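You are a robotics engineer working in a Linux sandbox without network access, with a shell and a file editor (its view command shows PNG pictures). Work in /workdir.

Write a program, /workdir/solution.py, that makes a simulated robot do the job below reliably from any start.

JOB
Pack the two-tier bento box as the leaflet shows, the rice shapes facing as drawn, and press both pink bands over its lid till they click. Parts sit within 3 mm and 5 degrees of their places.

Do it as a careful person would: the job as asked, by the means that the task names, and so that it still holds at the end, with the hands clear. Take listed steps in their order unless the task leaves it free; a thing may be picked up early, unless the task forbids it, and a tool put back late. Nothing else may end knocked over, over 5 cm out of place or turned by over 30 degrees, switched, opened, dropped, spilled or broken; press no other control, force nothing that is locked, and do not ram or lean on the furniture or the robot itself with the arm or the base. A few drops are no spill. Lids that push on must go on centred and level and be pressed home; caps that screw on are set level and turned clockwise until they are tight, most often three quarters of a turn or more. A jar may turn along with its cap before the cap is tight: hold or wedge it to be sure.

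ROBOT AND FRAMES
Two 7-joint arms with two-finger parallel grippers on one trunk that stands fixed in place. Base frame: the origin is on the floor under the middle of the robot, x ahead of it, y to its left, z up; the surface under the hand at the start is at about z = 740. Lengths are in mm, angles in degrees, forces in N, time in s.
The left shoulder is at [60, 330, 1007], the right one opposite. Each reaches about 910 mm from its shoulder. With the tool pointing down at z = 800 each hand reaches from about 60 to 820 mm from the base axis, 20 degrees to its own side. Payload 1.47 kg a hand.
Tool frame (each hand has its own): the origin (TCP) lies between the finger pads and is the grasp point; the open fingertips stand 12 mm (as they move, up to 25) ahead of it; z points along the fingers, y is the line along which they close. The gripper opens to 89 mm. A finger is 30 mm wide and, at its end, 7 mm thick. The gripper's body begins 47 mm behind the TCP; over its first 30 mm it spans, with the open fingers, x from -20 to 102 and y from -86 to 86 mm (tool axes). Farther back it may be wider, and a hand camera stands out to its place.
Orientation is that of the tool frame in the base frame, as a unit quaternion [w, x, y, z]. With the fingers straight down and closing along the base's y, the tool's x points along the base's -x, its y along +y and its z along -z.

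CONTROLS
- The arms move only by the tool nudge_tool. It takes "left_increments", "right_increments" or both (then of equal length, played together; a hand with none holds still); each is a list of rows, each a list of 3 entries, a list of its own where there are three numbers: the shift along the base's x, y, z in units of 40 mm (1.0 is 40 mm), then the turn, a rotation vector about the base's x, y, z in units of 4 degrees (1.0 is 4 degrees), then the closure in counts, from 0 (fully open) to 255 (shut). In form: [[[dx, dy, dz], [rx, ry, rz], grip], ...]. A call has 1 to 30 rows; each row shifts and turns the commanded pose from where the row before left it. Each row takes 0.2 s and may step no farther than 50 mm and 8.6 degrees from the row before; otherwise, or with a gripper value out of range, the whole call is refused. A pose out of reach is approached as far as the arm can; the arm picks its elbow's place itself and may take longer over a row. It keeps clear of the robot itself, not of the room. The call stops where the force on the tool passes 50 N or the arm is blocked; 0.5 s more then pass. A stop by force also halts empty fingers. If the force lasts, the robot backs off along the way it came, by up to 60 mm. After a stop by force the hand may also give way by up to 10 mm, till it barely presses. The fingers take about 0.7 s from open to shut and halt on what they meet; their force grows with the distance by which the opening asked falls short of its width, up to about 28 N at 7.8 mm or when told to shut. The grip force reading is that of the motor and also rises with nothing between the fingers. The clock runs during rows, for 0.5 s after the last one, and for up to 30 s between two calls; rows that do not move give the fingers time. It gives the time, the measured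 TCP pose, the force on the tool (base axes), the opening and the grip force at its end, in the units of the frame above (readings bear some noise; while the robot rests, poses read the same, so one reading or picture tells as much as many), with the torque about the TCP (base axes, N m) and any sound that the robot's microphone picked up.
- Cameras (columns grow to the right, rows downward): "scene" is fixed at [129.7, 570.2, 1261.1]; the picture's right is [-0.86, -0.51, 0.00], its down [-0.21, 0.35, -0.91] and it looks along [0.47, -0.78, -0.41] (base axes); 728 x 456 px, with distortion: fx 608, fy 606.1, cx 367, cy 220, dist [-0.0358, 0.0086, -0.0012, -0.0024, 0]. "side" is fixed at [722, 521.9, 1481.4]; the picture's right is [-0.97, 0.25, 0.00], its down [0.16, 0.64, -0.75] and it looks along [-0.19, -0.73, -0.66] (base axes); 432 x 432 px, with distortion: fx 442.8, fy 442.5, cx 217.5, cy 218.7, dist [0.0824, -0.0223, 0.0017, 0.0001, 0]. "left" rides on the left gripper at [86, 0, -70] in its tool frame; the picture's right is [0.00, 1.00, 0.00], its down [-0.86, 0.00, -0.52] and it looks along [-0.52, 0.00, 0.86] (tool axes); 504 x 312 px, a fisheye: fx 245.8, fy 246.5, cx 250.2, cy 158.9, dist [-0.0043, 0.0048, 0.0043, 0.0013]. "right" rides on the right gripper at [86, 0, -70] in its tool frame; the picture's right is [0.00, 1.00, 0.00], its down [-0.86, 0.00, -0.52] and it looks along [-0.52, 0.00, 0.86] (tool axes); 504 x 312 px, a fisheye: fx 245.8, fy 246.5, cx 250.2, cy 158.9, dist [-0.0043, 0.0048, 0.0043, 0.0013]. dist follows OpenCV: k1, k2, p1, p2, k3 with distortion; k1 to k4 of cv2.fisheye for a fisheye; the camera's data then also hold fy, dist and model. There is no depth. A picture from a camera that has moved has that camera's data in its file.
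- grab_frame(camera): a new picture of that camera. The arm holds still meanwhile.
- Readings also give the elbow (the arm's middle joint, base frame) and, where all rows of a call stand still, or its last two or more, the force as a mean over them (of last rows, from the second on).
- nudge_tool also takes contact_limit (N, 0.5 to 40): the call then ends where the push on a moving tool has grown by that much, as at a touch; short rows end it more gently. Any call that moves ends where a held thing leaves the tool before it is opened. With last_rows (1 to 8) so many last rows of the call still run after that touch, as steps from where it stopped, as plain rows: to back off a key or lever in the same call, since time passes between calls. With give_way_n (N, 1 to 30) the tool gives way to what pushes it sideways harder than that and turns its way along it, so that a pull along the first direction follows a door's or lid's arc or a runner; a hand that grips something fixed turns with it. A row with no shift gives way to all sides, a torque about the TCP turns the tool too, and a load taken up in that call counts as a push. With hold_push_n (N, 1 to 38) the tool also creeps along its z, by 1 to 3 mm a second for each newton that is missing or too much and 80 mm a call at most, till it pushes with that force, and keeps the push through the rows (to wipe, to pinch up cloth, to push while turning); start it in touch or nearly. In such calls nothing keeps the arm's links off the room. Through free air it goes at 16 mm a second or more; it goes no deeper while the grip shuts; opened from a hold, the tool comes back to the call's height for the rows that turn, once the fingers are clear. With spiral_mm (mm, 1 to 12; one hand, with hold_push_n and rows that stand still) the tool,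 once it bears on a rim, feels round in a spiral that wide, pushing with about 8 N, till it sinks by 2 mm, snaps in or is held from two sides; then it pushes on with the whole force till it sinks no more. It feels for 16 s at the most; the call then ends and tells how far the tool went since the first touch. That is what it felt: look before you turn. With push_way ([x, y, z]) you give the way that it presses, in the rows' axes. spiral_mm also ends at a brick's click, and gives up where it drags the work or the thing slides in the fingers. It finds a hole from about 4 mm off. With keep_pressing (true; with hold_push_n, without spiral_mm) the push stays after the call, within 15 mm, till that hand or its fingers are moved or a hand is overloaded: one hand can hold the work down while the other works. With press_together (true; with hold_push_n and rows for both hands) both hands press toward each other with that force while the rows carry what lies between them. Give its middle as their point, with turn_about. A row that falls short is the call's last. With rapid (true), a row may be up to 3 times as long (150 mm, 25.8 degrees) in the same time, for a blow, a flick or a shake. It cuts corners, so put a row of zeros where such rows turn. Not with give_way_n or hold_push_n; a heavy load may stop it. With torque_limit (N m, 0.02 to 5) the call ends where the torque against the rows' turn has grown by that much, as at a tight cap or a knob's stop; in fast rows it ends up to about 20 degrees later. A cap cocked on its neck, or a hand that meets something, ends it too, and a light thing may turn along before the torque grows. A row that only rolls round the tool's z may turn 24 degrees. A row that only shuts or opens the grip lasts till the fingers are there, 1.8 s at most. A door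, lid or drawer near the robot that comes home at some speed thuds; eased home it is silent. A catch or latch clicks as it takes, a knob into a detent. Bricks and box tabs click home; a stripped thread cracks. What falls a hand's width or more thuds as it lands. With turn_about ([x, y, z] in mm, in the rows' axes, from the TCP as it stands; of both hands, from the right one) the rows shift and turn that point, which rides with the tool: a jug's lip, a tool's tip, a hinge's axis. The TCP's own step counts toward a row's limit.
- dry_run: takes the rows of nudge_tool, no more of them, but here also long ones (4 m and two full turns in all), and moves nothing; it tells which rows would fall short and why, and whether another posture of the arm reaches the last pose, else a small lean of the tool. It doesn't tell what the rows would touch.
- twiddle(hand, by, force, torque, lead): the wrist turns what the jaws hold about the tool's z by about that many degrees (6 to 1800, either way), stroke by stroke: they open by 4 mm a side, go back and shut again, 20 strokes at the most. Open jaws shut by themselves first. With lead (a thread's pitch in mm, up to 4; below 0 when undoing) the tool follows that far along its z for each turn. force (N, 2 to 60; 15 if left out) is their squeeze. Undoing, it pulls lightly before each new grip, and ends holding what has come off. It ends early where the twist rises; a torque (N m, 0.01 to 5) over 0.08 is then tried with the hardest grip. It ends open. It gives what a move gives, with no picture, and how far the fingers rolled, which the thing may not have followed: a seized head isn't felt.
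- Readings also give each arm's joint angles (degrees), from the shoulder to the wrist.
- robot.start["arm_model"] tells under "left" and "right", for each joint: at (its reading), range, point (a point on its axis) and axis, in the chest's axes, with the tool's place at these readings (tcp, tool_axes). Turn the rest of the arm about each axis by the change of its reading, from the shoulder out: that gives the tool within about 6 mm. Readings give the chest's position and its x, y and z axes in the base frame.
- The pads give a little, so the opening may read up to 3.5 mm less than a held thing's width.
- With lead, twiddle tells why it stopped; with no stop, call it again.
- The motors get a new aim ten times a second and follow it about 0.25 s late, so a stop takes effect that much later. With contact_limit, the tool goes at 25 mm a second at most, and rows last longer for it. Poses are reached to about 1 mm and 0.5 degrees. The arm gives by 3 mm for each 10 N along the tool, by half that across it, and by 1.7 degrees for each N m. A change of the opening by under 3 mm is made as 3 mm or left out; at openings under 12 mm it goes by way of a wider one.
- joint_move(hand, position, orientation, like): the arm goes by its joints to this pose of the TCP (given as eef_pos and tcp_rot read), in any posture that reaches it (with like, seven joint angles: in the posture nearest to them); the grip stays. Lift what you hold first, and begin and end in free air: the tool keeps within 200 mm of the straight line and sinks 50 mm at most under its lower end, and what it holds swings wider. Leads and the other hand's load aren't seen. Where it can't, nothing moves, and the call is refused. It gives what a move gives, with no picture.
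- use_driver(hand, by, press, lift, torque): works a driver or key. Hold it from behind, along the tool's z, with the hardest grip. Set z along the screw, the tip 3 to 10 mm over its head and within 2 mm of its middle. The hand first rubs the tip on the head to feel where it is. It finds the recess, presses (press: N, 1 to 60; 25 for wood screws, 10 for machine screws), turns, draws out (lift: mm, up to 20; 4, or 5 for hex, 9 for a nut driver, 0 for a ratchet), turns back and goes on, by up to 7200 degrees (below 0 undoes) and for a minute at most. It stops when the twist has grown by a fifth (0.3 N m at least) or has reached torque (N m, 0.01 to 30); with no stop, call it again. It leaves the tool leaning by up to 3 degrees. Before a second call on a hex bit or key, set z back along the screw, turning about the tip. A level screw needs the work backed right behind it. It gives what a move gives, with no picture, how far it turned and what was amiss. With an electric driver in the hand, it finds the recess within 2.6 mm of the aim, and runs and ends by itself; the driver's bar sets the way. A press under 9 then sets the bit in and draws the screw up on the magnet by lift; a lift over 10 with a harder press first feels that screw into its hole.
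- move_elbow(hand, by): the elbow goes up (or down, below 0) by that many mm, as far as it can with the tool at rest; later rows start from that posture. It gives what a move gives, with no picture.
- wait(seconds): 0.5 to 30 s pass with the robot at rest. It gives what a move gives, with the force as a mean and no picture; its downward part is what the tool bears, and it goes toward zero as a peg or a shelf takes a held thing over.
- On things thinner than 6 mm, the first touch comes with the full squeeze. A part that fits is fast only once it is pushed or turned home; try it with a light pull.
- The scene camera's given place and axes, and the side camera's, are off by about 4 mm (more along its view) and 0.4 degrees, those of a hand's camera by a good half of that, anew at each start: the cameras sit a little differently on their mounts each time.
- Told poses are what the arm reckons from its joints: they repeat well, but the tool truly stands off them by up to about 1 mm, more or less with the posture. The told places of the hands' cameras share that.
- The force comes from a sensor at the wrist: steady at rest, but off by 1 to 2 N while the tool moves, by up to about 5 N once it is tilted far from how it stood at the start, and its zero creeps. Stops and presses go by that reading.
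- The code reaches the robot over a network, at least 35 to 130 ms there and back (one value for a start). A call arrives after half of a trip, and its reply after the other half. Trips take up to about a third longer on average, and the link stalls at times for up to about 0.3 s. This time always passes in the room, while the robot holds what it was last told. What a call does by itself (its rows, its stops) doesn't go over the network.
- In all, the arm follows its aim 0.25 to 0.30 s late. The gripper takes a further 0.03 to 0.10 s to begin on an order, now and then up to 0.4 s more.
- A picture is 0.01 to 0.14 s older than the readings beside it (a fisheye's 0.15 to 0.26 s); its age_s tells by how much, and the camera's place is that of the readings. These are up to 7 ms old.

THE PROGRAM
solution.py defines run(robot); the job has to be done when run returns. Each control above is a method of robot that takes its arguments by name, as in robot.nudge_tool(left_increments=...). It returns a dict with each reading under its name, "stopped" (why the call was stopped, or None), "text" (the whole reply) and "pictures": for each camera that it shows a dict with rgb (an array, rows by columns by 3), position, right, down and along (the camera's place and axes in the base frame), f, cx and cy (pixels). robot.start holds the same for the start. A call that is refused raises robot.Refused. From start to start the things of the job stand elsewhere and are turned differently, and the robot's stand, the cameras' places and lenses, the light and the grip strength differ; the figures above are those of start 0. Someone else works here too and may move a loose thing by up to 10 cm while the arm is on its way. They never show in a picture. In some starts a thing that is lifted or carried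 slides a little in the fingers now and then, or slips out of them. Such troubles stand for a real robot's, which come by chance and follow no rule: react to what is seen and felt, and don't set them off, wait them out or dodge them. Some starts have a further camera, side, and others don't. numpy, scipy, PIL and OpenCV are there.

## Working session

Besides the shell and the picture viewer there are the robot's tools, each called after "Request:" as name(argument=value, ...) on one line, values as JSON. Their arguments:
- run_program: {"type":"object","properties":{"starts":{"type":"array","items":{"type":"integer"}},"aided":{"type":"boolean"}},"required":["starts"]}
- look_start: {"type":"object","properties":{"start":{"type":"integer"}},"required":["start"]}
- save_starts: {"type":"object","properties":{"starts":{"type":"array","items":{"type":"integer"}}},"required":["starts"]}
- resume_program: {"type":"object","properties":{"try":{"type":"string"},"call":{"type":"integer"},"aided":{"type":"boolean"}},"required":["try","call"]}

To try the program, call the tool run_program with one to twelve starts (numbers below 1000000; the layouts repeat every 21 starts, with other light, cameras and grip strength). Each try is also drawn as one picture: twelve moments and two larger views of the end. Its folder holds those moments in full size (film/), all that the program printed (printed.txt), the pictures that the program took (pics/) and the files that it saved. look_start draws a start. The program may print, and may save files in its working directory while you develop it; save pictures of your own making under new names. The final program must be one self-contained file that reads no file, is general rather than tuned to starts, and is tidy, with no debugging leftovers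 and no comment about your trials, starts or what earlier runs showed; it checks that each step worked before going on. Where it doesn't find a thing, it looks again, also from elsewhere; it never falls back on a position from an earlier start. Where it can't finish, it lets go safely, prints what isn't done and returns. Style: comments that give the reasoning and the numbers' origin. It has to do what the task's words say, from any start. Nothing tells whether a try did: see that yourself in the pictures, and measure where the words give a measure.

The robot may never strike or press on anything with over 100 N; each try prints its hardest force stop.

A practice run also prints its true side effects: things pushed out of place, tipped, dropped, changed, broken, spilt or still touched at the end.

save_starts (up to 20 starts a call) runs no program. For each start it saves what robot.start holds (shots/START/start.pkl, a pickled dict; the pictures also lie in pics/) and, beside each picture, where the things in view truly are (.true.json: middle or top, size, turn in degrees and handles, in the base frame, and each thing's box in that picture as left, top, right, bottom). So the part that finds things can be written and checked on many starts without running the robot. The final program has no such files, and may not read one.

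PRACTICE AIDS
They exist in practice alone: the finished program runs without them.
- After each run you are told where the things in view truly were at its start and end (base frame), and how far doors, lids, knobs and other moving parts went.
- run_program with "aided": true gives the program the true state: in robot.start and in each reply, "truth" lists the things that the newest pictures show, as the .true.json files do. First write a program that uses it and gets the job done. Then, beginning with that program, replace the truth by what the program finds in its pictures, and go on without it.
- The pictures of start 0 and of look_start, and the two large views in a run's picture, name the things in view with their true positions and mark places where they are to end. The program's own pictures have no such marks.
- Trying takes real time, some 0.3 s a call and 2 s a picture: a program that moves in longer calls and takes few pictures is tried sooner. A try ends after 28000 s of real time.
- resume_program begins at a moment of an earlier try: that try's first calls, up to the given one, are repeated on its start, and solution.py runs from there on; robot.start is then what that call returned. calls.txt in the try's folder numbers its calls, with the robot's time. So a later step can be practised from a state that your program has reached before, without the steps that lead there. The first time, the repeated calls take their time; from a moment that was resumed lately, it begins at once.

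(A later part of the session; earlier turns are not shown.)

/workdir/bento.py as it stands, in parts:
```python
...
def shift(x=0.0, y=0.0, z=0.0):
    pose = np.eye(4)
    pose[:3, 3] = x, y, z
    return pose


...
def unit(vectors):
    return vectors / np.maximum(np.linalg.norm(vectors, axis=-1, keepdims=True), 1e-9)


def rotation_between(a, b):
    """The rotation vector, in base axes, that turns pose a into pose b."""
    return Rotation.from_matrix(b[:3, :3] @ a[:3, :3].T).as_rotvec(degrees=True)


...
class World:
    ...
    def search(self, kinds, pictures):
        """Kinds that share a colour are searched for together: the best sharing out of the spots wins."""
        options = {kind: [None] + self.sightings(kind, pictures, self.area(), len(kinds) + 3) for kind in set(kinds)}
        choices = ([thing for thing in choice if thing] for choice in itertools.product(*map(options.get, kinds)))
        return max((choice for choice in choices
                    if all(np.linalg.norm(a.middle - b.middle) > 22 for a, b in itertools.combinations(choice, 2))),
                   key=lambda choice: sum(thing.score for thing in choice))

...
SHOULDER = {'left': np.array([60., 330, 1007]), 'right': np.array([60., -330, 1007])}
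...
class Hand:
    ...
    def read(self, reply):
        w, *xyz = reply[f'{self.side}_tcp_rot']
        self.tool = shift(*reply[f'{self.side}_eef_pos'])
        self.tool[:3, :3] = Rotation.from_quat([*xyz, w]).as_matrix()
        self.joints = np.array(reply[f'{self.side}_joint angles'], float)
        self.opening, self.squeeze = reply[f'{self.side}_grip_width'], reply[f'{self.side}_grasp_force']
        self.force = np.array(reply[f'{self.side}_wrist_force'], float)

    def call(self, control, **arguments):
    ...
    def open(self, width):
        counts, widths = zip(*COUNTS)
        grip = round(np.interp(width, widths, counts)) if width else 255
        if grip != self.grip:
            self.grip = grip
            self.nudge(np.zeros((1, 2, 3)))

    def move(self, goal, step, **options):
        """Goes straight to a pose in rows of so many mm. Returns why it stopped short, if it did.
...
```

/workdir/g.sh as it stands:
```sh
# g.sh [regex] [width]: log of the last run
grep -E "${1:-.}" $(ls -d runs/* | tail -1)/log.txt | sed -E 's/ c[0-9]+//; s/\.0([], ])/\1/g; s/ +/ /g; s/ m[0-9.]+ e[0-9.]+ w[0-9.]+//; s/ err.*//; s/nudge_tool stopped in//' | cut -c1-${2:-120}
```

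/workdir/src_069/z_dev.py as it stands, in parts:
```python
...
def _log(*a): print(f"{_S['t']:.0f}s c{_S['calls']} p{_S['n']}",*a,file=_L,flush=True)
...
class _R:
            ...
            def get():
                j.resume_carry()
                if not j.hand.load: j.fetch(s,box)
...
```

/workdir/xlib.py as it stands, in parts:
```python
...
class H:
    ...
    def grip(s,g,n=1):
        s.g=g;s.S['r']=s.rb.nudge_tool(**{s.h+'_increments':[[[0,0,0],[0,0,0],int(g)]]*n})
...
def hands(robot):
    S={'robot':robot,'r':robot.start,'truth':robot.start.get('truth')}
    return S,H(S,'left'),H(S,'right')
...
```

```bash
cd /workdir; cat > t56.py <<'E'
import re,glob,numpy as np
np.set_printoptions(precision=1,suppress=True,linewidth=200)
num=r'-?\d+\.?\d*'
rows=[]
for f in sorted(glob.glob('runs/0[56]*/log.txt')):
    L=open(f).read().split('\n');hand=hov=st=tr=place=None;touch=None
    for i,l in enumerate(L):
        if '== band' in l: place=float(re.search(r'\((-?\d+)',l)[1])
        if ' take ' in l: hand=l.split('take ')[1][0];ty=float(re.search(r' y('+num+')',l)[1])
        if 'hover' in l: hov=l
        if ' grip ' in l: grip=l.split('grip ')[1]
        if ' stack ' in l:
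            st=[float(x) for x in re.findall(num,l.split('stack')[1])[:4]];m=re.search(r'true \[(.*?)\] y('+num+')',l);tr=m and [float(x) for x in re.findall(num,m[1])]+[float(m[2])];touch=None
        if 'touch' in l and '..' in l: touch=[float(x) for x in re.findall(num,l.split('touch')[1])[:6]]
        if 'PRESS' in l and touch and tr:
            v=np.array([float(x) for x in re.findall(num,l.split('PRESS')[1])]).reshape(-1,6)
            res=next((x for x in L[i:i+12] if 'RESULT band' in x),'')
            r=re.search(r'\] ('+num+'),',res)
            rel=re.search(r' y('+num+') t('+num+')',L[i+1]) or re.search(r' y('+num+') t('+num+')',L[i+2])
            early=((v[:-2,2]<-.9)).any()
            a=np.radians(st[3]);d=np.array(touch[:2])-st[:2];dt=np.array(touch[:2])-tr[:2]
            R=np.array([[np.cos(a),np.sin(a)],[-np.sin(a),np.cos(a)]])
            rows.append((v[:,5].max(),f"{f[5:8]}_{f.split('start')[1].split('/')[0]:4} {hand} {place:4.0f} {'True' in l:d} F{v[:,5].max():3.0f} early{early:d} z{touch[2]} at{st[0]:.0f},{st[1]:4.0f} true{R@dt} dyaw{(float(rel[1])-tr[3]+90)%180-90 if rel else 99:5.1f} t{rel and rel[2]} end{v[-1,:3]} res {r and r[1]} grip {grip[:4]}"))
rows.sort(key=lambda r:-r[0])
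print(len(rows))
for r in rows[:26]+rows[26::6]: print(r[1])
E
python t56.py
```

```text
Traceback (most recent call last):
  File "/workdir/t56.py", line 9, in <module>
    if ' take ' in l: hand=l.split('take ')[1][0];ty=float(re.search(r' y('+num+')',l)[1])
                                                           ~~~~~~~~~~~~~~~~~~~~~~~~~~~^^^
TypeError: 'NoneType' object is not subscriptable
```

```bash
cd /workdir; sed -i "s/if ' take ' in l: hand/if ' take ' in l and 'SETBACK' not in l: hand/" t56.py; python t56.py
```

```text
93
061_105  r   55 1 F 46 early1 z868.8 at341, -35 true[55.5 -0.3] dyaw  0.6 t0.4 end[ 0.1  0.3 -4.1] res 2.1 grip 22.0
063_134  r   55 1 F 45 early1 z869.1 at300, -34 true[54.5 -1.3] dyaw -0.5 t0.4 end[ 0.1  0.3 -4.1] res 1.0 grip 22.1
069_135  r   56 1 F 44 early1 z869.1 at299,  31 true[55.1  0.3] dyaw  2.5 t0.5 end[ 0.2  0.  -5.1] res 0.4 grip 22.1
061_100  r   55 1 F 42 early1 z868.8 at341, -17 true[54.6  1.5] dyaw -0.3 t0.3 end[-0.3  0.3 -3.8] res 1.5 grip 22.1
063_125  r   55 1 F 42 early1 z869.0 at342, -39 true[55.3  0.3] dyaw -0.3 t0.3 end[ 0.3  0.5 -3.7] res 3.0 grip 22.0
069_140  r  -56 0 F 42 early1 z868.3 at338, -32 true[-56.6  -0.8] dyaw  0.0 t0.3 end[ 0.   0.4 -3.7] res None grip 22.1
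061_104  r   55 1 F 41 early1 z869.0 at338, -35 true[55.3 -1.1] dyaw -0.9 t0.3 end[ 0.2  0.6 -4.3] res 1.0 grip 22.0
061_109  r   55 1 F 41 early1 z868.8 at340, -34 true[56.  -0.1] dyaw -0.1 t0.6 end[ 0.4  0.1 -4.4] res 1.8 grip 22.0
062_111  r   55 1 F 41 early1 z868.5 at341, -35 true[54.6 -1.1] dyaw -1.1 t0.2 end[ 0.3  0.3 -4. ] res 1.9 grip 22.1
069_139  r   56 1 F 41 early1 z868.6 at339, -34 true[55.  -0.9] dyaw -0.2 t0.3 end[ 0.  -0.1 -3.6] res 0.5 grip 22.0
060_90   r  -55 1 F 31 early0 z871.6 at339, -38 true[-55.5  -0.2] dyaw -1.0 t0.5 end[-0.7 -0.5 -1.6] res -0.6 grip 22.0
060_92   r   55 1 F 30 early0 z868.6 at301, -40 true[55.5  0.8] dyaw  0.1 t0.6 end[-0.4 -0.4 -1.3] res 0.5 grip 22.1
062_131  r   55 1 F 29 early0 z869.3 at321, -58 true[55.4 -0.4] dyaw -0.3 t0.3 end[ 0.2 -0.2 -1.6] res 0.5 grip 22.1
063_124  r   55 1 F 29 early0 z869.0 at304, 106 true[55.2  0.5] dyaw  1.1 t0.4 end[-0.7 -1.1 -1.6] res 1.3 grip 22.1
060_87   r   55 1 F 28 early0 z869.2 at339, -38 true[56.1  0.8] dyaw -0.3 t0.5 end[-0.2 -1.1 -1.5] res 1.0 grip 22.0
060_91   r   55 1 F 28 early0 z869.1 at321, -42 true[55.9 -0.9] dyaw  0.7 t0.4 end[-0.3 -0.7 -1.7] res 1.0 grip 22.1
069_137  r  -56 1 F 28 early1 z869.2 at322, -41 true[-57.3   0.6] dyaw -1.6 t0.6 end[-0.6 -1.2 -1.7] res 0.1 grip 22.0
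053_63   r  -55 1 F 27 early0 z869.1 at339, -37 true[-55.8  -0.7] dyaw -1.6 t0.4 end[ 0.  -1.  -1.5] res -0.4 grip 22.0
053_64   r  -55 1 F 27 early0 z869.3 at322, -42 true[-55.2   0.7] dyaw -0.7 t0.6 end[-0.8  0.3 -1.7] res -0.4 grip 22.1
061_103  r  -55 1 F 27 early0 z868.8 at299, 101 true[-55.  -1.] dyaw  0.6 t0.6 end[-0.6 -0.3 -1.9] res -0.0 grip 22.1
061_108  r   55 1 F 27 early0 z868.6 at339, -38 true[55.5 -0.9] dyaw -0.1 t0.4 end[ 0.5 -1.  -1.8] res 1.2 grip 21.8
061_95   r   55 1 F 27 early0 z874.5 at321, -19 true[54.6 -1. ] dyaw 99.0 tNone end[-0.4  0.  -1.3] res None grip 22.1
056_74   r  -55 1 F 26 early0 z868.8 at319, -48 true[-54.9   0.2] dyaw -1.1 t0.5 end[-0.1  0.8 -1.7] res -1.3 grip 22.1
060_97   r  -55 1 F 26 early0 z869.2 at340, -37 true[-55.5  -1. ] dyaw -1.3 t0.6 end[-0.4  0.4 -1.6] res -0.8 grip 21.9
061_102  r  -55 1 F 26 early0 z871.5 at340, -37 true[-56.4  -0.4] dyaw  0.4 t0.5 end[-0.4 -1.  -1.6] res -0.3 grip 22.0
061_102  r   55 1 F 26 early0 z869.3 at339, -36 true[54.8 -0. ] dyaw -0.5 t0.3 end[ 0.2 -1.6 -1.6] res 1.0 grip 22.0
061_108  r  -55 1 F 26 early0 z868.9 at339, -38 true[-53.9  -3. ] dyaw -0.5 t0.5 end[ 0.2  0.7 -1.5] res -0.1 grip 21.8
069_145  r  -56 1 F 26 early0 z868.3 at310,  75 true[-56.    1.8] dyaw  0.6 t0.5 end[ 0.2 -0.5 -1.3] res 0.8 grip 22.1
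069_143  r   56 1 F 25 early0 z869.0 at342, -18 true[56.1  0.7] dyaw  0.5 t0.4 end[-0.1  0.  -1.2] res 0.0 grip 22.1
069_135  r  -56 1 F 24 early0 z869.0 at298,  30 true[-56.1   0.4] dyaw -1.3 t0.3 end[-0.4 -1.3 -1.4] res 1.1 grip 22.1
063_133  r   55 1 F 23 early0 z868.6 at322, -37 true[56.1  0.5] dyaw -0.5 t0.3 end[ 0.1 -0.9 -1.9] res 1.3 grip 22.1
063_122  r   55 1 F 21 early0 z868.1 at344, -19 true[55.   1.2] dyaw -1.1 t0.4 end[-0.3 -0.8 -1.3] res 0.7 grip 22.0
063_122  r  -55 1 F 20 early0 z869.7 at343, -18 true[-57.3   0.4] dyaw -1.3 t0.7 end[-0.2 -0.6 -1. ] res -1.3 grip 22.0
056_66   r  -55 1 F 18 early0 z869.7 at338, -36 true[-56.6  -0.6] dyaw -0.8 t0.3 end[ 0.1 -0.2 -1.4] res -1.3 grip 22.0
053_44   r   55 1 F 17 early0 z868.9 at339, -40 true[54.8  0.7] dyaw  1.4 t0.3 end[ 0.  -0.3 -1.3] res 0.8 grip 22.0
060_91   r  -55 1 F 16 early0 z868.9 at320, -41 true[-54.3  -0.6] dyaw -0.7 t0.2 end[-0.2  0.9 -1.4] res -1.6 grip 22.1
053_55   r  -55 1 F 15 early0 z868.5 at340, -31 true[-56.2  -0.2] dyaw -0.9 t0.5 end[ 0.3 -0.4 -1.4] res -0.0 grip 21.9
053_60   r   55 1 F 12 early0 z869.1 at340, -35 true[55.2  0.1] dyaw -0.6 t0.4 end[ 0.4 -0.8 -1.1] res 1.4 grip 22.0
```

```bash
cd /workdir; for r in 069_start135 069_start139 061_start105 063_start125 069_start138; do echo "## $r"; grep -A22 "== band" runs/$r/log.txt | grep -v "weak\|load\|locate\|take\|grip\|hover" | sed -E 's/ +/ /g; s/ m[0-9.]+ e[0-9.]+ w[0-9.]+//; s/ err.*//' | cut -c1-200 | tail -16; done; grep -n "clicked\|heard" src/e_arm.py
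```

```text
## 069_start135
1490s c971 p134 == band (-56, 0, -74)
1524s c997 p138 stack 298.3,30.1,824.0 y-92.5 t0.0 | true [298.0, 30.0, 843.0] y-91.0 t0
1535s c1001 p138 .. nudge_tool stopped in row 1 (right hand): touch [([300.8, 86.0, 869.0], [1.3, 1.2, 0.9])]
1540s c1007 p138 .. nudge_tool snap [([300.4, 84.7, 867.6], [-0.9, -2.8, 23.7])]
1541s c1008 p138 PRESS True [ 0. 0. -0.2][ 1. -0. 9.] [ 0. 0.3 -0.4][-0. -2. 18.] [-0.4 -1.3 -1.4][-1. -3. 24.] [-0.4 -1.3 -1.4][-1. -3. 24.]
1541s c1008 p138 release 300.8,86.4,748.0 y87.7 t0.3 [ 0.6 -1.2 1.1] 28.2
1549s c1015 p139 stack 299.5,31.5,824.0 y-92.5 t0.0 | true [299.0, 31.0, 843.0] y-92.0 t0
1549s c1015 p139 RESULT band [1.1 0.1] 1.1,0.0,0.0 y0.1 t0.0 
1549s c1015 p139 == band (56, 0, -74)
1581s c1040 p143 stack 299.3,30.9,824.0 y-89.5 t0.0 | true [299.0, 31.0, 843.0] y-92.0 t0
1592s c1044 p143 .. nudge_tool stopped in row 1 (right hand): touch [([299.8, -24.1, 869.1], [1.8, 0.8, 0.3])]
1604s c1057 p143 .. nudge_tool snap [([299.6, -25.5, 866.6], [1.9, 0.7, -5.0])]
1604s c1057 p143 PRESS True [-0.1 -0.4 -0.3][ 0. 0. 10.] [-0.3 0.3 -1.5][-2. 0. 17.] [-0.2 0.3 -1.5][-2. -1. 26.] [-0.3 0.1 -1.7][-3. -2. 33.] [ 0.1 0. -4. ][-4. -1. 38.] [ 0.2 0. -5.1][-3. -2. 44.] [
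1604s c1057 p143 release 299.7,-26.5,746.6 y90.5 t0.5 [ 1.9 0.7 -5. ] 28.0
1613s c1064 p144 stack 300.1,30.5,824.0 y-90.0 t0.0 | true [300.0, 32.0, 843.0] y-91.0 t0
1613s c1064 p144 RESULT band [0.4 0.5] 0.4,0.0,-0.0 y0.5 t0.0 
## 069_start139
1409s c990 p142 RESULT band [5.4 1.5] -5.4,0.0,0.0 y-1.5 t0.0 
1442s c1017 p146 stack 338.8,-35.3,824.0 y-89.3 t0.0 | true [339.0, -35.0, 843.0] y-90.0 t0
1452s c1021 p146 .. nudge_tool stopped in row 1 (right hand): touch [([337.7, 21.7, 869.7], [1.0, 0.1, 1.4])]
1457s c1027 p146 .. nudge_tool snap [([337.7, 20.8, 868.2], [-0.6, -3.9, 25.1])]
1458s c1028 p146 PRESS True [ 0.3 -0.2 -0.1][ 0. -0. 10.] [-0.2 0. -0.3][-0. -1. 18.] [ 0. -0.9 -1.5][-1. -4. 25.] [ 0. -0.9 -1.5][-1. -4. 25.]
1458s c1028 p146 release 338.6,21.4,747.9 y-89.4 t0.5 [1.2 0.5 1. ] 28.2
1465s c1035 p147 stack 339.1,-34.3,824.0 y-90.7 t0.0 | true [340.0, -35.0, 843.0] y-90.0 t0
1465s c1035 p147 RESULT band [0.2 1.3] 0.2,0.0,0.0 y1.3 t0.0 
1465s c1035 p147 == band (56, 0, -74)
1500s c1061 p151 stack 339.4,-34.4,824.0 y-90.0 t0.0 | true [340.0, -35.0, 843.0] y-90.0 t0
1510s c1065 p151 .. nudge_tool stopped in row 1 (right hand): touch [([339.1, -90.0, 868.6], [1.4, 0.4, 1.6])]
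1521s c1077 p151 .. nudge_tool snap [([339.0, -90.5, 866.4], [1.3, -0.3, -2.3])]
1521s c1077 p151 PRESS True [ 0.2 0.3 -1.1][1. 0. 9.] [ 0.2 0.4 -1.1][-0. 0. 19.] [ 0.2 0.8 -1.4][-1. 2. 26.] [ 0.1 1.1 -1.7][-0. 3. 31.] [ 0.1 1. -2.5][-3. 5. 39.] [-0.1 -0.5 -2.2][ 1. -0. -2.] [ 0. 
1521s c1077 p151 release 339.6,-90.7,746.3 y-90.2 t0.3 [ 1.3 -0.3 -2.3] 27.9
1528s c1084 p152 stack 337.3,-33.5,824.0 y-89.9 t0.0 | true [339.0, -34.0, 843.0] y-90.0 t0
1528s c1084 p152 RESULT band [0.5 0.4] 0.5,0.0,0.0 y0.4 t0.0 
## 061_start105
1375s c1012 p146 stack 341.2,-35.0,824.0 y-90.1 t0.0 | true [341.0, -35.0, 843.0] y90.0 t0
1388s c1021 p146 .. nudge_tool snap [([341.2, 19.8, 866.9], [-1.6, -3.2, 21.5])]
1390s c1022 p146 PRESS True [ 0.1 -0.3 -0.2][-1. -1. 11.] [-0.2 -0.1 -0.3][-1. -2. 18.] [-0.5 -1. -1.4][0. 0. 1.] [-0.5 -1. -1.4][-2. -3. 22.]
1390s c1022 p146 release 341.3,20.5,747.5 y90.0 t0.4 [0.5 0.3 0.7] 28.1
1397s c1029 p147 stack 341.0,-35.4,824.0 y-90.4 t0.0 | true [341.0, -35.0, 843.0] y90.0 t0
1397s c1029 p147 RESULT band [0. 0.5] 0.0,0.0,0.0 y0.5 t0.0 
1397s c1029 p147 == band (55.3, 0, -74)
1427s c1053 p151 stack 340.7,-35.3,824.0 y-89.3 t0.0 | true [341.0, -35.0, 843.0] y90.0 t0
1436s c1057 p151 .. nudge_tool stopped in row 1 (right hand): touch [([341.4, -90.5, 868.8], [0.0, 0.3, 0.5])]
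1448s c1070 p151 .. nudge_tool snap [([340.8, -90.8, 867.0], [0.1, -0.1, -4.4])]
1448s c1070 p151 PRESS True [ 0.2 0. -0.1][-2. -0. 10.] [ 0. 0.5 -1.5][-1. 1. 16.] [-0.1 0.3 -1.5][-2. 2. 23.] [-0.1 0.3 -1.7][-5. 0. 32.] [ 0.1 0.4 -3.4][-5. 1. 38.] [ 0.1 0.3 -4.1][-5. 2. 46.] [ 0.1
1448s c1070 p151 release 341.2,-91.5,746.9 y-89.4 t0.4 [ 0.1 -0.1 -4.4] 28.0
1456s c1077 p152 stack 341.0,-33.9,824.0 y-89.0 t0.0 | true [340.0, -34.0, 843.0] y91.0 t0
1463s c1081 p153 stack 340.1,-32.6,824.0 y-89.0 t0.0 | true [340.0, -34.0, 843.0] y91.0 t0
1467s c1085 p154 stack 340.0,-33.6,824.0 y-89.2 t0.0 | true [340.0, -34.0, 843.0] y91.0 t0
1467s c1085 p154 RESULT band [2.1 0. ] 2.1,0.0,0.0 y-0.0 t0.0 
## 063_start125
1442s c984 p141 .. nudge_tool stopped in row 1 (right hand): touch [([342.1, 16.7, 868.7], [-0.4, -0.2, 0.9])]
1446s c988 p141 .. nudge_tool snap [([342.1, 16.0, 867.3], [-1.3, -3.4, 15.8])]
1447s c989 p141 PRESS True [ 0.3 0.1 -0.3][-1. -1. 9.] [ 0. -0.7 -1.4][-1. -3. 16.] [ 0. -0.7 -1.4][-1. -3. 16.]
1447s c989 p141 release 342.7,17.2,747.9 y89.8 t0.6 [-0.1 0.1 -1.9] 27.7
1455s c996 p142 stack 342.0,-38.9,824.0 y-90.3 t0.0 | true [341.0, -39.0, 843.0] y-90.0 t0
1455s c996 p142 RESULT band [0.1 0.3] 0.1,0.0,0.0 y0.3 t0.0 
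1455s c996 p142 == band (55.3, 0, -74)
1489s c1021 p146 stack 341.9,-39.0,824.0 y-90.1 t0.0 | true [341.0, -39.0, 843.0] y-90.0 t0
1499s c1025 p146 .. nudge_tool stopped in row 1 (right hand): touch [([341.2, -94.3, 869.0], [-0.4, 0.0, 0.5])]
1512s c1038 p146 .. nudge_tool snap [([340.6, -95.2, 867.0], [-1.2, -1.0, -2.9])]
1512s c1038 p146 PRESS True [ 0.3 0.2 -0.1][-2. -0. 10.] [ 0.5 0. -0.3][-2. -1. 18.] [ 1.1 0.3 -1.3][ 3. 1. 21.] [ 0.7 0.8 -1.8][ 4. 1. 28.] [ 0.3 0.6 -2.1][ 4. 3. 36.] [ 0.3 0.5 -3.7][ 4. 4. 42.] [ 0
1512s c1038 p146 release 341.7,-95.7,746.9 y89.7 t0.3 [-1.2 -1. -2.9] 27.1
1520s c1045 p147 stack 340.1,-37.2,824.0 y-89.4 t0.0 | true [339.0, -39.0, 843.0] y-89.0 t0
1527s c1049 p148 stack 339.1,-36.9,824.0 y-89.4 t0.0 | true [339.0, -39.0, 843.0] y-89.0 t0
1532s c1053 p149 stack 339.1,-38.8,824.0 y-89.1 t0.0 | true [339.0, -39.0, 843.0] y-89.0 t0
1532s c1053 p149 RESULT band [3. 0.3] 3.0,0.0,-0.0 y-0.3 t0.0 
## 069_start138
1285s c906 p120 == band (-56, 0, -74)
1314s c928 p124 stack 340.4,-37.4,824.0 y-91.6 t0.0 | true [341.0, -39.0, 843.0] y89.0 t0
1324s c932 p124 .. nudge_tool stopped in row 1 (right hand): touch [([342.0, 19.2, 868.8], [0.0, -0.4, -0.5])]
1329s c938 p124 .. nudge_tool snap [([342.1, 17.7, 867.3], [-2.6, -4.2, 22.3])]
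1330s c939 p124 PRESS True [ 0.3 -0.2 -0.3][-1. -1. 8.] [-0.1 0.2 -0.5][-1. -2. 16.] [ 0.1 -1.5 -1.5][-3. -4. 22.] [ 0.1 -1.5 -1.5][-3. -4. 22.]
1330s c939 p124 release 342.3,18.7,747.6 y88.4 t0.4 [ 0.7 -2.6 -0.1] 28.3
1337s c946 p125 stack 341.1,-37.4,824.0 y-90.8 t0.0 | true [341.0, -38.0, 843.0] y89.0 t0
1337s c946 p125 RESULT band [0. 0.9] -0.0,0.0,0.0 y-0.9 t0.0 
1337s c946 p125 == band (56, 0, -74)
1368s c971 p129 stack 340.5,-36.6,824.0 y-91.7 t0.0 | true [341.0, -38.0, 843.0] y89.0 t0
1381s c979 p129 .. nudge_tool snap [([340.1, -93.4, 868.1], [0.9, -3.1, 15.6])]
1382s c980 p129 PRESS True [ 0.4 0.2 -0.2][-1. -2. 10.] [ 0.4 -0.7 -1.2][ 1. -3. 16.] [ 0.4 -0.7 -1.2][ 1. -3. 16.]
1382s c980 p129 release 339.4,-92.6,747.9 y88.4 t0.3 [-0.4 -3.5 2.3] 27.6
1390s c987 p130 stack 339.8,-37.4,824.0 y-91.4 t0.0 | true [340.0, -38.0, 843.0] y88.0 t0
1390s c987 p130 RESULT band [0.2 0.2] -0.2,0.0,0.0 y-0.2 t0.0 
110:        # Whether it is held from within, and whether a catch was heard since it was gripped.
111:        self.spreads = self.clicked = False
132:        self.clicked |= any(sound in str(reply.get('heard')) for sound in ('snap', 'click'))
219:        self.gripped, self.clicked = self.opening, False
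241:        start, spot, self.clicked = self.aim, self.tool[:2, 3], False
248:            if self.clicked or self.force[2] > 41:
251:        self.move(shift(z=-1.4 * self.clicked) @ start, 5)
252:        return self.clicked
```

```bash
cd /workdir; cat mkres.py; sed -n 85,262p src/e_arm.py; RUN=069; . ./f.sh; f 139 700 1330 "meatball|cup" 150 | tail -22
```

```text
# mkres.py RUN_START pic nsteps body.py -> solution.py that restores the job at that picture and runs body(job)
import sys,pickle,numpy as np
run,st=sys.argv[1].split('_');n=int(sys.argv[2]);k=int(sys.argv[3])
Fs=pickle.load(open(f'runs/{run}_start{st}/frames.pkl','rb'));F=[f for f in Fs if f['n']==n][0];last={f['side']:f for f in Fs}
D=dict(things=[(a,p.tolist()) for a,p in F['things']],wall=float(F['wall']),left=float(F['left']),mount={s:f['mount'].tolist() for s,f in last.items()},white={s:f['white'].tolist() for s,f in last.items()},side=F['side'],k=k,lens={s:{a:np.array(f[a]).tolist() for a in('f','fy','cx','cy','dist')} for s,f in last.items()})
open('solution.py','w').write(open('bento.py').read()+open('src/z_dev.py').read()+f'''
_D={D!r}
'''+open(sys.argv[4]).read()+'''
def _run(robot):
    robot.start=dict(robot.wait(seconds=.5),pictures={s:dict(l,rgb=np.zeros((312,504,3))) for s,l in _D['lens'].items()})
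    j=Job(robot);W=j.world;W.things=[Thing(a,np.array(p)) for a,p in _D['things']];W.wall,W.left,W.floor=_D['wall'],_D['left'],TABLE;W.sill.pose=shift(y=W.wall)
    for h in j.hands:
        h.mount,h.white=np.array(_D['mount'][h.side]),np.array(_D['white'][h.side]);c,w=zip(*COUNTS);h.grip=round(np.interp(h.opening,w,c))
        if h.side==_D['side']: j.hand=h
    j.stack=W.of('box')
    for s in STEPS[:_D['k']]:
        t=min((t for t in j.loose() if t.kind==s.kind),key=lambda t:distance(t.pose,j.place_of(s)));p=t.pose;j.note_packed(s,t);t.pose=p
    body(j)
''')
COUNTS = ((252, 0), (230, 7.9), (200, 18.7), (170, 30), (150, 36.7), (130, 43.9), (100, 54), (50, 72), (0, 88.8))
OPEN = 88.8
# Free travel keeps this far from everything.
MARGIN = 14.0
# Lengths of rows. What slips out flies on at the hand's speed, so a load only goes 60 mm a second.
BRISK, LADEN = 25.0, 12.0
# A load stays 100 mm behind the table's front edge where it can, so that it would not roll off.
FRONT = 320.0


def backed_off(tool, by):
    """The tool drawn back as steeply as it can without its pads touching what is between them."""
    return shift(*by * unit(UP - tool[:3, 1] * tool[2, 1])) @ tool


class Hand:
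    def __init__(self, side, robot, world):
        self.side, self.robot, self.world = side, robot, world
        self.other = None
        self.read(robot.start)
        # The pose and the grip that the arm was last told.
        self.aim, self.grip = self.tool, 0
        self.mount, self.white = MOUNT, np.ones(3)
        # The thing in the jaws, its pose in the tool frame, and the opening at which it was gripped.
        self.load = self.held = self.gripped = None
        # Whether it is held from within, and whether a catch was heard since it was gripped.
        self.spreads = self.clicked = False
        self.lens = robot.start['pictures'][side]
        # Postures to which joint_move found no way.
        self.refused = np.zeros((0, 7))
        self.settle()

    def read(self, reply):
        w, *xyz = reply[f'{self.side}_tcp_rot']
        self.tool = shift(*reply[f'{self.side}_eef_pos'])
        self.tool[:3, :3] = Rotation.from_quat([*xyz, w]).as_matrix()
        self.joints = np.array(reply[f'{self.side}_joint angles'], float)
        self.opening, self.squeeze = reply[f'{self.side}_grip_width'], reply[f'{self.side}_grasp_force']
        self.force = np.array(reply[f'{self.side}_wrist_force'], float)

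    def call(self, control, **arguments):
        try:
            reply = getattr(self.robot, control)(**arguments)
        except self.robot.Refused as refusal:
            raise Setback(f'{control} was refused: {refusal}') from refusal
        self.read(reply)
        self.other.read(reply)
        self.clicked |= any(sound in str(reply.get('heard')) for sound in ('snap', 'click'))
        if self.load:
            self.load.pose = self.tool @ self.held
            if 'left the tool' in (reply['stopped'] or ''):
                self.load.traces.insert(0, self.load.pose)
        return reply

    def nudge(self, steps, **options):
        """Plays (shift, rotation vector) pairs as rows. Returns why it stopped short, if it did."""
        rows = [[(way / 40).tolist(), (spin / 4).tolist(), self.grip] for way, spin in steps]
        return self.call('nudge_tool', **{f'{self.side}_increments': rows}, **options)['stopped']

    def open(self, width):
        counts, widths = zip(*COUNTS)
        grip = round(np.interp(width, widths, counts)) if width else 255
        if grip != self.grip:
            self.grip = grip
            self.nudge(np.zeros((1, 2, 3)))

    def move(self, goal, step, **options):
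        """Goes straight to a pose in rows of so many mm. Returns why it stopped short, if it did.
        Rows add up on the pose last told, so that is what they are reckoned from."""
        start, way, spin = self.aim, (goal - self.aim)[:3, 3], rotation_between(self.aim, goal)
        rows = int(max(np.linalg.norm(way) / step, np.linalg.norm(spin) / 5)) + 1
        self.aim = goal
        for done in range(0, rows, 30):
            stopped = self.nudge([(way / rows, spin / rows)] * min(30, rows - done), **options)
            if stopped:
                part = (self.tool - start)[:3, 3] @ way / max(way @ way, 1e-9)
                self.aim = about(start[:3, 3], turn(*spin * np.clip(part, 0, 1))) @ start
                self.aim = shift(*way * part) @ self.aim if "row's line" in stopped else self.tool
                return stopped
        return None

    def go(self, goal, step=None):
        """A straight move that has to arrive."""
        stopped = self.move(goal, step or (LADEN if self.load else BRISK))
        if stopped or distance(self.tool, goal) > 6:
            raise Setback(f'the {self.side} hand did not get there ({stopped})')

    def frame(self):
        """A picture is up to 0.26 s older than its readings, so the arm rests first."""
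        self.call('wait', seconds=.5)
        frame = self.robot.grab_frame(camera=self.side)['pictures'][self.side]
        return dict(frame, tool=self.tool, opening=self.opening)

    def look(self):
        return Picture(self.frame(), self.mount, self.white)

    def set_jaws(self, width):
        """Sets the empty jaws, after backing off from anything that they might close or open on."""
        widths, tools = np.linspace(self.opening, width, 6), [self.aim]
        tools += itertools.takewhile(self.is_near, [backed_off(self.aim, by) for by in (15, 30, 45)])
        best = max(tools, key=lambda tool: min(self.gap(tool, opening, limit=6) for opening in widths))
        if best is not self.aim:
            self.go(best)
        self.open(width)

    def shut(self, width):
        """The gripper may begin half a second late."""
        self.open(width)
        self.call('wait', seconds=.5)

    def grasp(self, thing, jaws, held):
        self.shut(jaws.grip)
        # Spreading fingers feel nothing.
        spreads = self.spreads = jaws.grip > jaws.width
        grip = jaws.grip
        for _ in range(3):
            # A ball that rests on its side is taller, and is taken higher up: with the jaws over
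            # 26 mm wide to let it go, the fingers would jam in the tier and lift it.
            too_low = thing.kind in BALLS and jaws.loose < 26 < self.opening + 2.6
            if spreads or self.squeeze > 1.2 and not too_low:
                break
            # The gripper makes no change of under 3 mm.
            self.open(min(self.opening + 4, jaws.wide))
            if too_low:
                self.go(backed_off(self.aim, 1))
            else:
                grip -= .7
            self.shut(grip)
        if abs(self.opening - jaws.width) > min(4.5, jaws.width / 2) or (self.squeeze < .8 and not spreads):
            self.open(jaws.wide)
            raise Setback(f'the jaws missed the {thing.kind}')
        # The pads centre the thing and turn it square to them; along them it stays where it stood.
        x, _, z = carry(inverse(self.tool), thing.middle) - carry(held, thing.shape.middle)
        self.load, self.held, thing.traces = thing, shift(x, 0, z) @ held, [thing.pose]
        self.gripped, self.clicked = self.opening, False

    def lost_load(self):
        """Without a hard part the jaws shut. Without food they close a little and stop squeezing.
        Spreading fingers tell nothing, so there the robot's own notice has to do."""
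        if self.spreads:
            return len(self.load.traces) > 1
        closed_by = self.gripped - self.opening
        return closed_by > min(6, self.gripped / 2) or self.squeeze < (.5 if closed_by > .4 else .3)

    def release(self, width):
        """The gripper may leave out a change of under 3 mm, and would then keep its hold."""
        self.load = None
        for wider in width, self.gripped + 2.3, self.gripped + 3.3:
            self.shut(wider)
            if abs(self.opening - self.gripped) > .9:
                break

    def press(self):
        """Presses down by about 3 N more with each step until something clicks, eases off again
        and returns whether it did. Under load the arm sags outward by a third of the way that it
        is told down, so each step makes up for that and steers back over the spot."""
        start, spot, self.clicked = self.aim, self.tool[:2, 3], False
        inward = unit(SHOULDER[self.side][:2] - spot)
        for _ in range(20):
            way = np.r_[.8 * inward + .7 * (spot - self.tool[:2, 3]), -2.5]
            self.aim = shift(*way) @ self.aim
            self.nudge([(way, np.zeros(3))])
            # Catches take up to about 35 N.
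            if self.clicked or self.force[2] > 41:
                break
        # A band sinks by 1.4 mm as it catches; from where it was the hand would lift the box.
        self.move(shift(z=-1.4 * self.clicked) @ start, 5)
        return self.clicked

    def settle(self):
        """Notes where the arm stands, for the other one to keep clear of."""
        self.idle = forward(self.side, self.joints)[1][0]

    def park(self):
        if distance(self.tool, REST[self.side]) > 5:
            self.travel(REST[self.side])
            self.settle()

703s p76 RESULT cup [1.3 0. ] -0.9,-0.9,0 y-0 t0 true [-0.8 -1. ] y258 t0 z789.0
703s p76 == cup (-57, -21.5, 10)
722s p78 locate cup 762.7,-404.3,749 y-0 t0 m0.63 | true [762, -405, 759] y-14 t0
769s p81 RESULT cup [1. 0.] -0.5,-0.8,0 y0 t0 true [-0.2 -0.1] y-43 t0 z789.0
769s p81 == meatball (-56.7, 21.5, 14)
769s p81 == cup (-57, 21.5, 10)
778s p82 RESULT cup [1.2 0. ] -0.7,-1,0 y-0 t0 true [-0.9 -1.1] y258 t0 z789.0
798s p84 locate meatball 801.8,-225.7,740 y-0 t0 m0.45 | true [801, -227, 753] y-173 t104
798s p84 ASIDE meatball
848s p87 locate meatball 401.1,-238,740 y105 t0 m0.39 | true [400, -238, 753] y-69 t104
901s p90 RESULT meatball [1.1 0. ] 0.9,0.6,0 y-0 t0 mo0.26 true [-0.1 0.2] y110 t104 z787.0
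901s p90 RESULT cup [0.9 0. ] -0.2,-0.9,0 y-0 t0 true [-0.8 -0.8] y258 t0 z789.0
901s p90 == cup (-57, -21.5, 10)
906s p91 RESULT cup [0.6 0. ] 0.1,-0.6,0 y-0 t0 true [-0.3 0.2] y-44 t0 z789.0
1010s p99 RESULT cup [0.3 0. ] -0,-0.3,0 y-0 t0 true [-1.1 -0.2] y-43 t0 z789.0
1256s p123 == meatball (-56.7, 21.5, 14)
1277s p125 RESULT meatball [0.5 0. ] 0.4,0.3,0 y-0 t0 mo0.26 true [-0.1 1.1] y110 t104 z787.0
1277s p125 RESULT cup [1. 0.] -0.3,-1,0 y-0 t0 true [-0.8 -0.9] y258 t0 z789.0
1285s p127 RESULT cup [0.3 0. ] 0.2,-0.2,0 y-0 t0 true [-0.3 0.2] y-44 t0 z789.0
```

```bash
cd /workdir; cat > b10.py <<'E'
def _cycle(h,top=41):
    start,spot,h.clicked=h.aim,h.tool[:2,3],False;inward=unit(SHOULDER[h.side][:2]-spot);ways=[]
    def step(way):
        h.aim=shift(*way)@h.aim
        r=h.call('nudge_tool',right_increments=[[(way/40).tolist(),[0,0,0],h.grip]])
        _log(way,h.tool[:3,3],rotation_between(start,h.tool),h.force,np.round(r['right_wrist_torque'],2).tolist(),h.opening,h.squeeze,r.get('heard') or '')
    for _ in range(20):
        ways.append(np.r_[.8*inward+.7*(spot-h.tool[:2,3]),-2.5]);step(ways[-1])
        if h.clicked or h.force[2]>top: break
    h.robot.grab_frame(camera='right');h.robot.grab_frame(camera='scene')
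    for w in ways[::-1]: step(-w)
    h.robot.grab_frame(camera='right');h.robot.grab_frame(camera='scene')
    return h.clicked
def body(j):
    h=j.hands[1];h.grip=255;h.aim=h.tool
    h.robot.grab_frame(camera='right');h.robot.grab_frame(camera='scene')
    for i in range(3):
        _log('CYCLE',i)
        if _cycle(h): break
        a=h.aim;h.move(shift(z=4)@a,2);_log('up',h.tool[:3,3],h.force,h.clicked);h.move(shift(z=-4)@a,4,contact_limit=5)
E
python mkres.py 069_140 143 17 b10.py
```

```text
(no output)
```

Request:
resume_program(try="069_start140", call=1016, aided=true)

```text
start 140: the program ran to its end; ended at 1457 s after 33 calls; force stops 0; side effects: bento band0 is still touched; picture: runs/070_start140/film.png
truly, at the start (base frame, mm): bento box middle [674.0, -228.0, 763.0], turned -90.0 degrees; upper bento tier middle [766.0, 6.0, 766.0], turned 100.0 degrees; bento lid middle [798.0, -209.0, 760.0], turned -89.0 degrees; green divider middle [556.0, 33.0, 764.0], turned -54.0 degrees; green divider middle [580.0, 0.0, 764.0], turned -54.0 degrees; green divider middle [604.0, -32.0, 764.0], turned -54.0 degrees; green divider middle [627.0, -64.0, 764.0], turned -54.0 degrees; heart onigiri middle [414.0, -328.0, 753.0], turned 126.0 degrees; heart onigiri middle [484.0, -492.0, 756.0], turned -128.0 degrees; triangle onigiri middle [534.0, -414.0, 762.0], turned 65.0 degrees; orange food cup middle [629.0, -389.0, 759.0], turned -90.0 degrees; omelette roll middle [655.0, -469.0, 762.0], turned 42.0 degrees; orange food cup middle [720.0, -352.0, 756.0], turned 125.0 degrees; omelette roll middle [718.0, -497.0, 762.0], turned 87.0 degrees; cherry tomato middle [836.0, -543.0, 752.0], turned -150.0 degrees; meatball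 middle [728.0, -570.0, 752.0], turned 50.0 degrees
truly, at the end (base frame, mm): bento box middle [337.0, -31.0, 763.0], turned -91.0 degrees; upper bento tier middle [337.0, -30.0, 805.0], turned 89.0 degrees; bento lid middle [338.0, -30.0, 844.0], turned 89.0 degrees; green divider middle [338.0, -2.0, 761.0], turned -91.0 degrees; green divider middle [337.0, -59.0, 761.0], turned -91.0 degrees; green divider middle [338.0, -1.0, 806.0], turned -91.0 degrees; green divider middle [338.0, -58.0, 806.0], turned -91.0 degrees; heart onigiri middle [338.0, 27.0, 758.0], turned -91.0 degrees; heart onigiri middle [337.0, -87.0, 758.0], turned -90.0 degrees; triangle onigiri middle [336.0, -34.0, 758.0], turned 149.0 degrees; orange food cup middle [360.0, 27.0, 800.0], turned 134.0 degrees; omelette roll middle [358.0, -30.0, 803.0], turned 176.0 degrees; orange food cup middle [317.0, 26.0, 800.0], turned -100.0 degrees; omelette roll middle [315.0, -31.0, 803.0], turned 131.0 degrees; cherry tomato middle [316.0, 27.0, 806.0], turned 89.0 degrees; meatball middle [359.0, 26.0, 806.0], turned 4.0 degrees
end 1457s calls 33 pics 6 real 49
```

```bash
cd /workdir; sed -E 's/ +/ /g' runs/070_start140/log.txt | cut -c1-150; ls runs/070_start140/pics | tail -12
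```

```text
1435s c3 p2 CYCLE 0
1436s c4 p2 [-0.5 -0.6 -2.5] [338.9 23.9 867.9] [ 0.1 -0. -0. ] [-0.9 0.1 4.5] [-0.09, 0.06, 0.01] 22.1 27.9 
1437s c5 p2 [-0.3 -0.1 -2.5] [338.9 24.4 868. ] [-0.1 -0.1 0. ] [-0.6 -0.8 9.4] [-0.17, 0.03, 0.01] 22.1 27.7 
1438s c6 p2 [-0.3 -0.5 -2.5] [338.8 24.7 867. ] [-0.1 -0.2 -0. ] [-1.8 -0.3 10.7] [-0.28, 0.1, -0.01] 22.1 28.2 
1439s c7 p2 [-0.2 -0.7 -2.5] [338.8 24.7 867. ] [-0. -0.2 -0. ] [-2.1 -0.1 15.3] [-0.32, 0.24, -0.03] 22.1 28.1 
1440s c8 p2 [-0.2 -0.7 -2.5] [339. 25.5 866.8] [ 0.1 -0.2 -0. ] [-1.8 0.6 18. ] [-0.26, 0.32, -0.03] 22.1 28.2 
1440s c9 p2 [-0.4 -1.3 -2.5] [339. 25.4 866.7] [ 0.5 -0.3 0.1] [-2.7 0.5 22.7] [-0.21, 0.35, -0.03] 22.1 28.1 
1441s c10 p2 [-0.4 -1.2 -2.5] [338.9 25.4 866.7] [ 0.6 -0.5 0.1] [-4.3 0.5 26.3] [-0.18, 0.32, -0.06] 22.1 27.9 
1442s c11 p2 [-0.3 -1.2 -2.5] [338.9 25.3 866.5] [ 0.9 -0.7 0.1] [-4.3 1.5 28.9] [-0.11, 0.27, -0.06] 22.1 28.0 
1443s c12 p2 [-0.3 -1.1 -2.5] [338.8 25.2 866.4] [ 1.1 -0.9 0.1] [-4.8 2. 33.4] [-0.07, 0.21, -0.08] 22.1 27.9 
1444s c13 p2 [-0.2 -1. -2.5] [338.7 25.1 865.9] [ 1.1 -1.2 0.1] [-6.1 0.3 37.1] [-0.09, 0.16, -0.07] 22.1 27.8 
1444s c14 p2 [-0.1 -1. -2.5] [338.9 24.9 864.8] [ 1.4 -1.3 0.1] [-5.6 2.1 37.7] [-0.12, 0.12, -0.07] 22.1 28.0 
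1445s c15 p2 [-0.3 -0.8 -2.5] [339. 24.8 864.7] [ 1.5 -1.3 0.1] [-5.8 3. 40.8] [-0.15, 0.19, -0.1] 22.1 27.3 
1446s c16 p2 [-0.4 -0.8 -2.5] [339. 24.9 864.6] [ 1.4 -1.3 0.1] [-7.4 1. 46.6] [-0.26, 0.28, -0.12] 22.1 28.2 
1447s c19 p4 [0.4 0.8 2.5] [339.1 24.9 864.6] [ 1.4 -1.3 0.1] [-6.3 2.6 42.8] [-0.24, 0.21, -0.17] 22.1 27.9 
1448s c20 p4 [0.3 0.8 2.5] [339.1 24.9 864.6] [ 1.2 -1.3 0.1] [-5.9 2. 38.2] [-0.14, 0.15, -0.11] 22.1 27.9 
1449s c21 p4 [0.1 1. 2.5] [339.2 24.9 864.6] [ 1.2 -1.3 0.1] [-4.2 1.8 35. ] [-0.12, 0.13, -0.04] 22.1 28.0 
1449s c22 p4 [0.2 1. 2.5] [339.2 24.9 864.6] [ 1.1 -1.3 0.1] [-3.7 1.6 30.1] [-0.06, 0.02, -0.04] 22.1 27.9 
1450s c23 p4 [0.3 1.1 2.5] [339.2 24.9 864.6] [ 1. -1.3 0.1] [-2.3 3.3 26.1] [-0.02, -0.02, -0.01] 22.1 28.0 
1451s c24 p4 [0.3 1.2 2.5] [339.3 24.9 864.5] [ 0.9 -1.2 0.1] [-1.8 3.2 21.4] [0.03, -0.11, -0.12] 22.1 27.8 
1452s c25 p4 [0.4 1.2 2.5] [339.3 25. 864.5] [ 0.8 -1. 0.1] [-2. 2.2 18.7] [0.04, -0.17, -0.12] 22.1 28.2 
1453s c26 p4 [0.4 1.3 2.5] [339.3 25. 864.5] [ 0.8 -1. 0.1] [-1.4 1.7 13.9] [0.11, -0.17, -0.02] 22.1 27.5 
1453s c27 p4 [0.2 0.7 2.5] [339.3 25. 864.5] [ 0.7 -0.9 0.1] [ 0.2 1.5 10.5] [0.12, -0.23, 0.01] 22.1 27.8 
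1454s c28 p4 [0.2 0.7 2.5] [339.3 25.2 864.6] [ 0.5 -0.9 -0. ] [0.4 1.3 5.7] [0.08, -0.26, 0.02] 22.1 27.7 
1455s c29 p4 .. nudge_tool snap [([339.3, 23.8, 864.7], [0.9, -1.2, 3.8])]
1455s c29 p4 [0.3 0.5 2.5] [339.3 23.8 864.7] [ 0.3 -0.8 -0. ] [ 0.9 -1.2 3.8] [0.15, -0.25, 0.05] 22.1 28.1 snap
1456s c30 p4 [0.3 0.1 2.5] [338.3 23.1 864.5] [ 0.1 -0.6 -0. ] [ 0.8 -0.1 -2.1] [0.11, -0.27, 0.0] 22.1 27.8 
1457s c31 p4 [0.5 0.6 2.5] [338.3 24.5 865.5] [ 0.2 -0.1 -0. ] [-0.3 0.5 -6.1] [0.22, -0.02, -0.01] 22.1 27.9 
1080_right.json
1080_right.png
1081_scene.json
1081_scene.png
1095_right.json
1095_right.png
1096_scene.json
1096_scene.png
1110_right.json
1110_right.png
1111_scene.json
1111_scene.png
```

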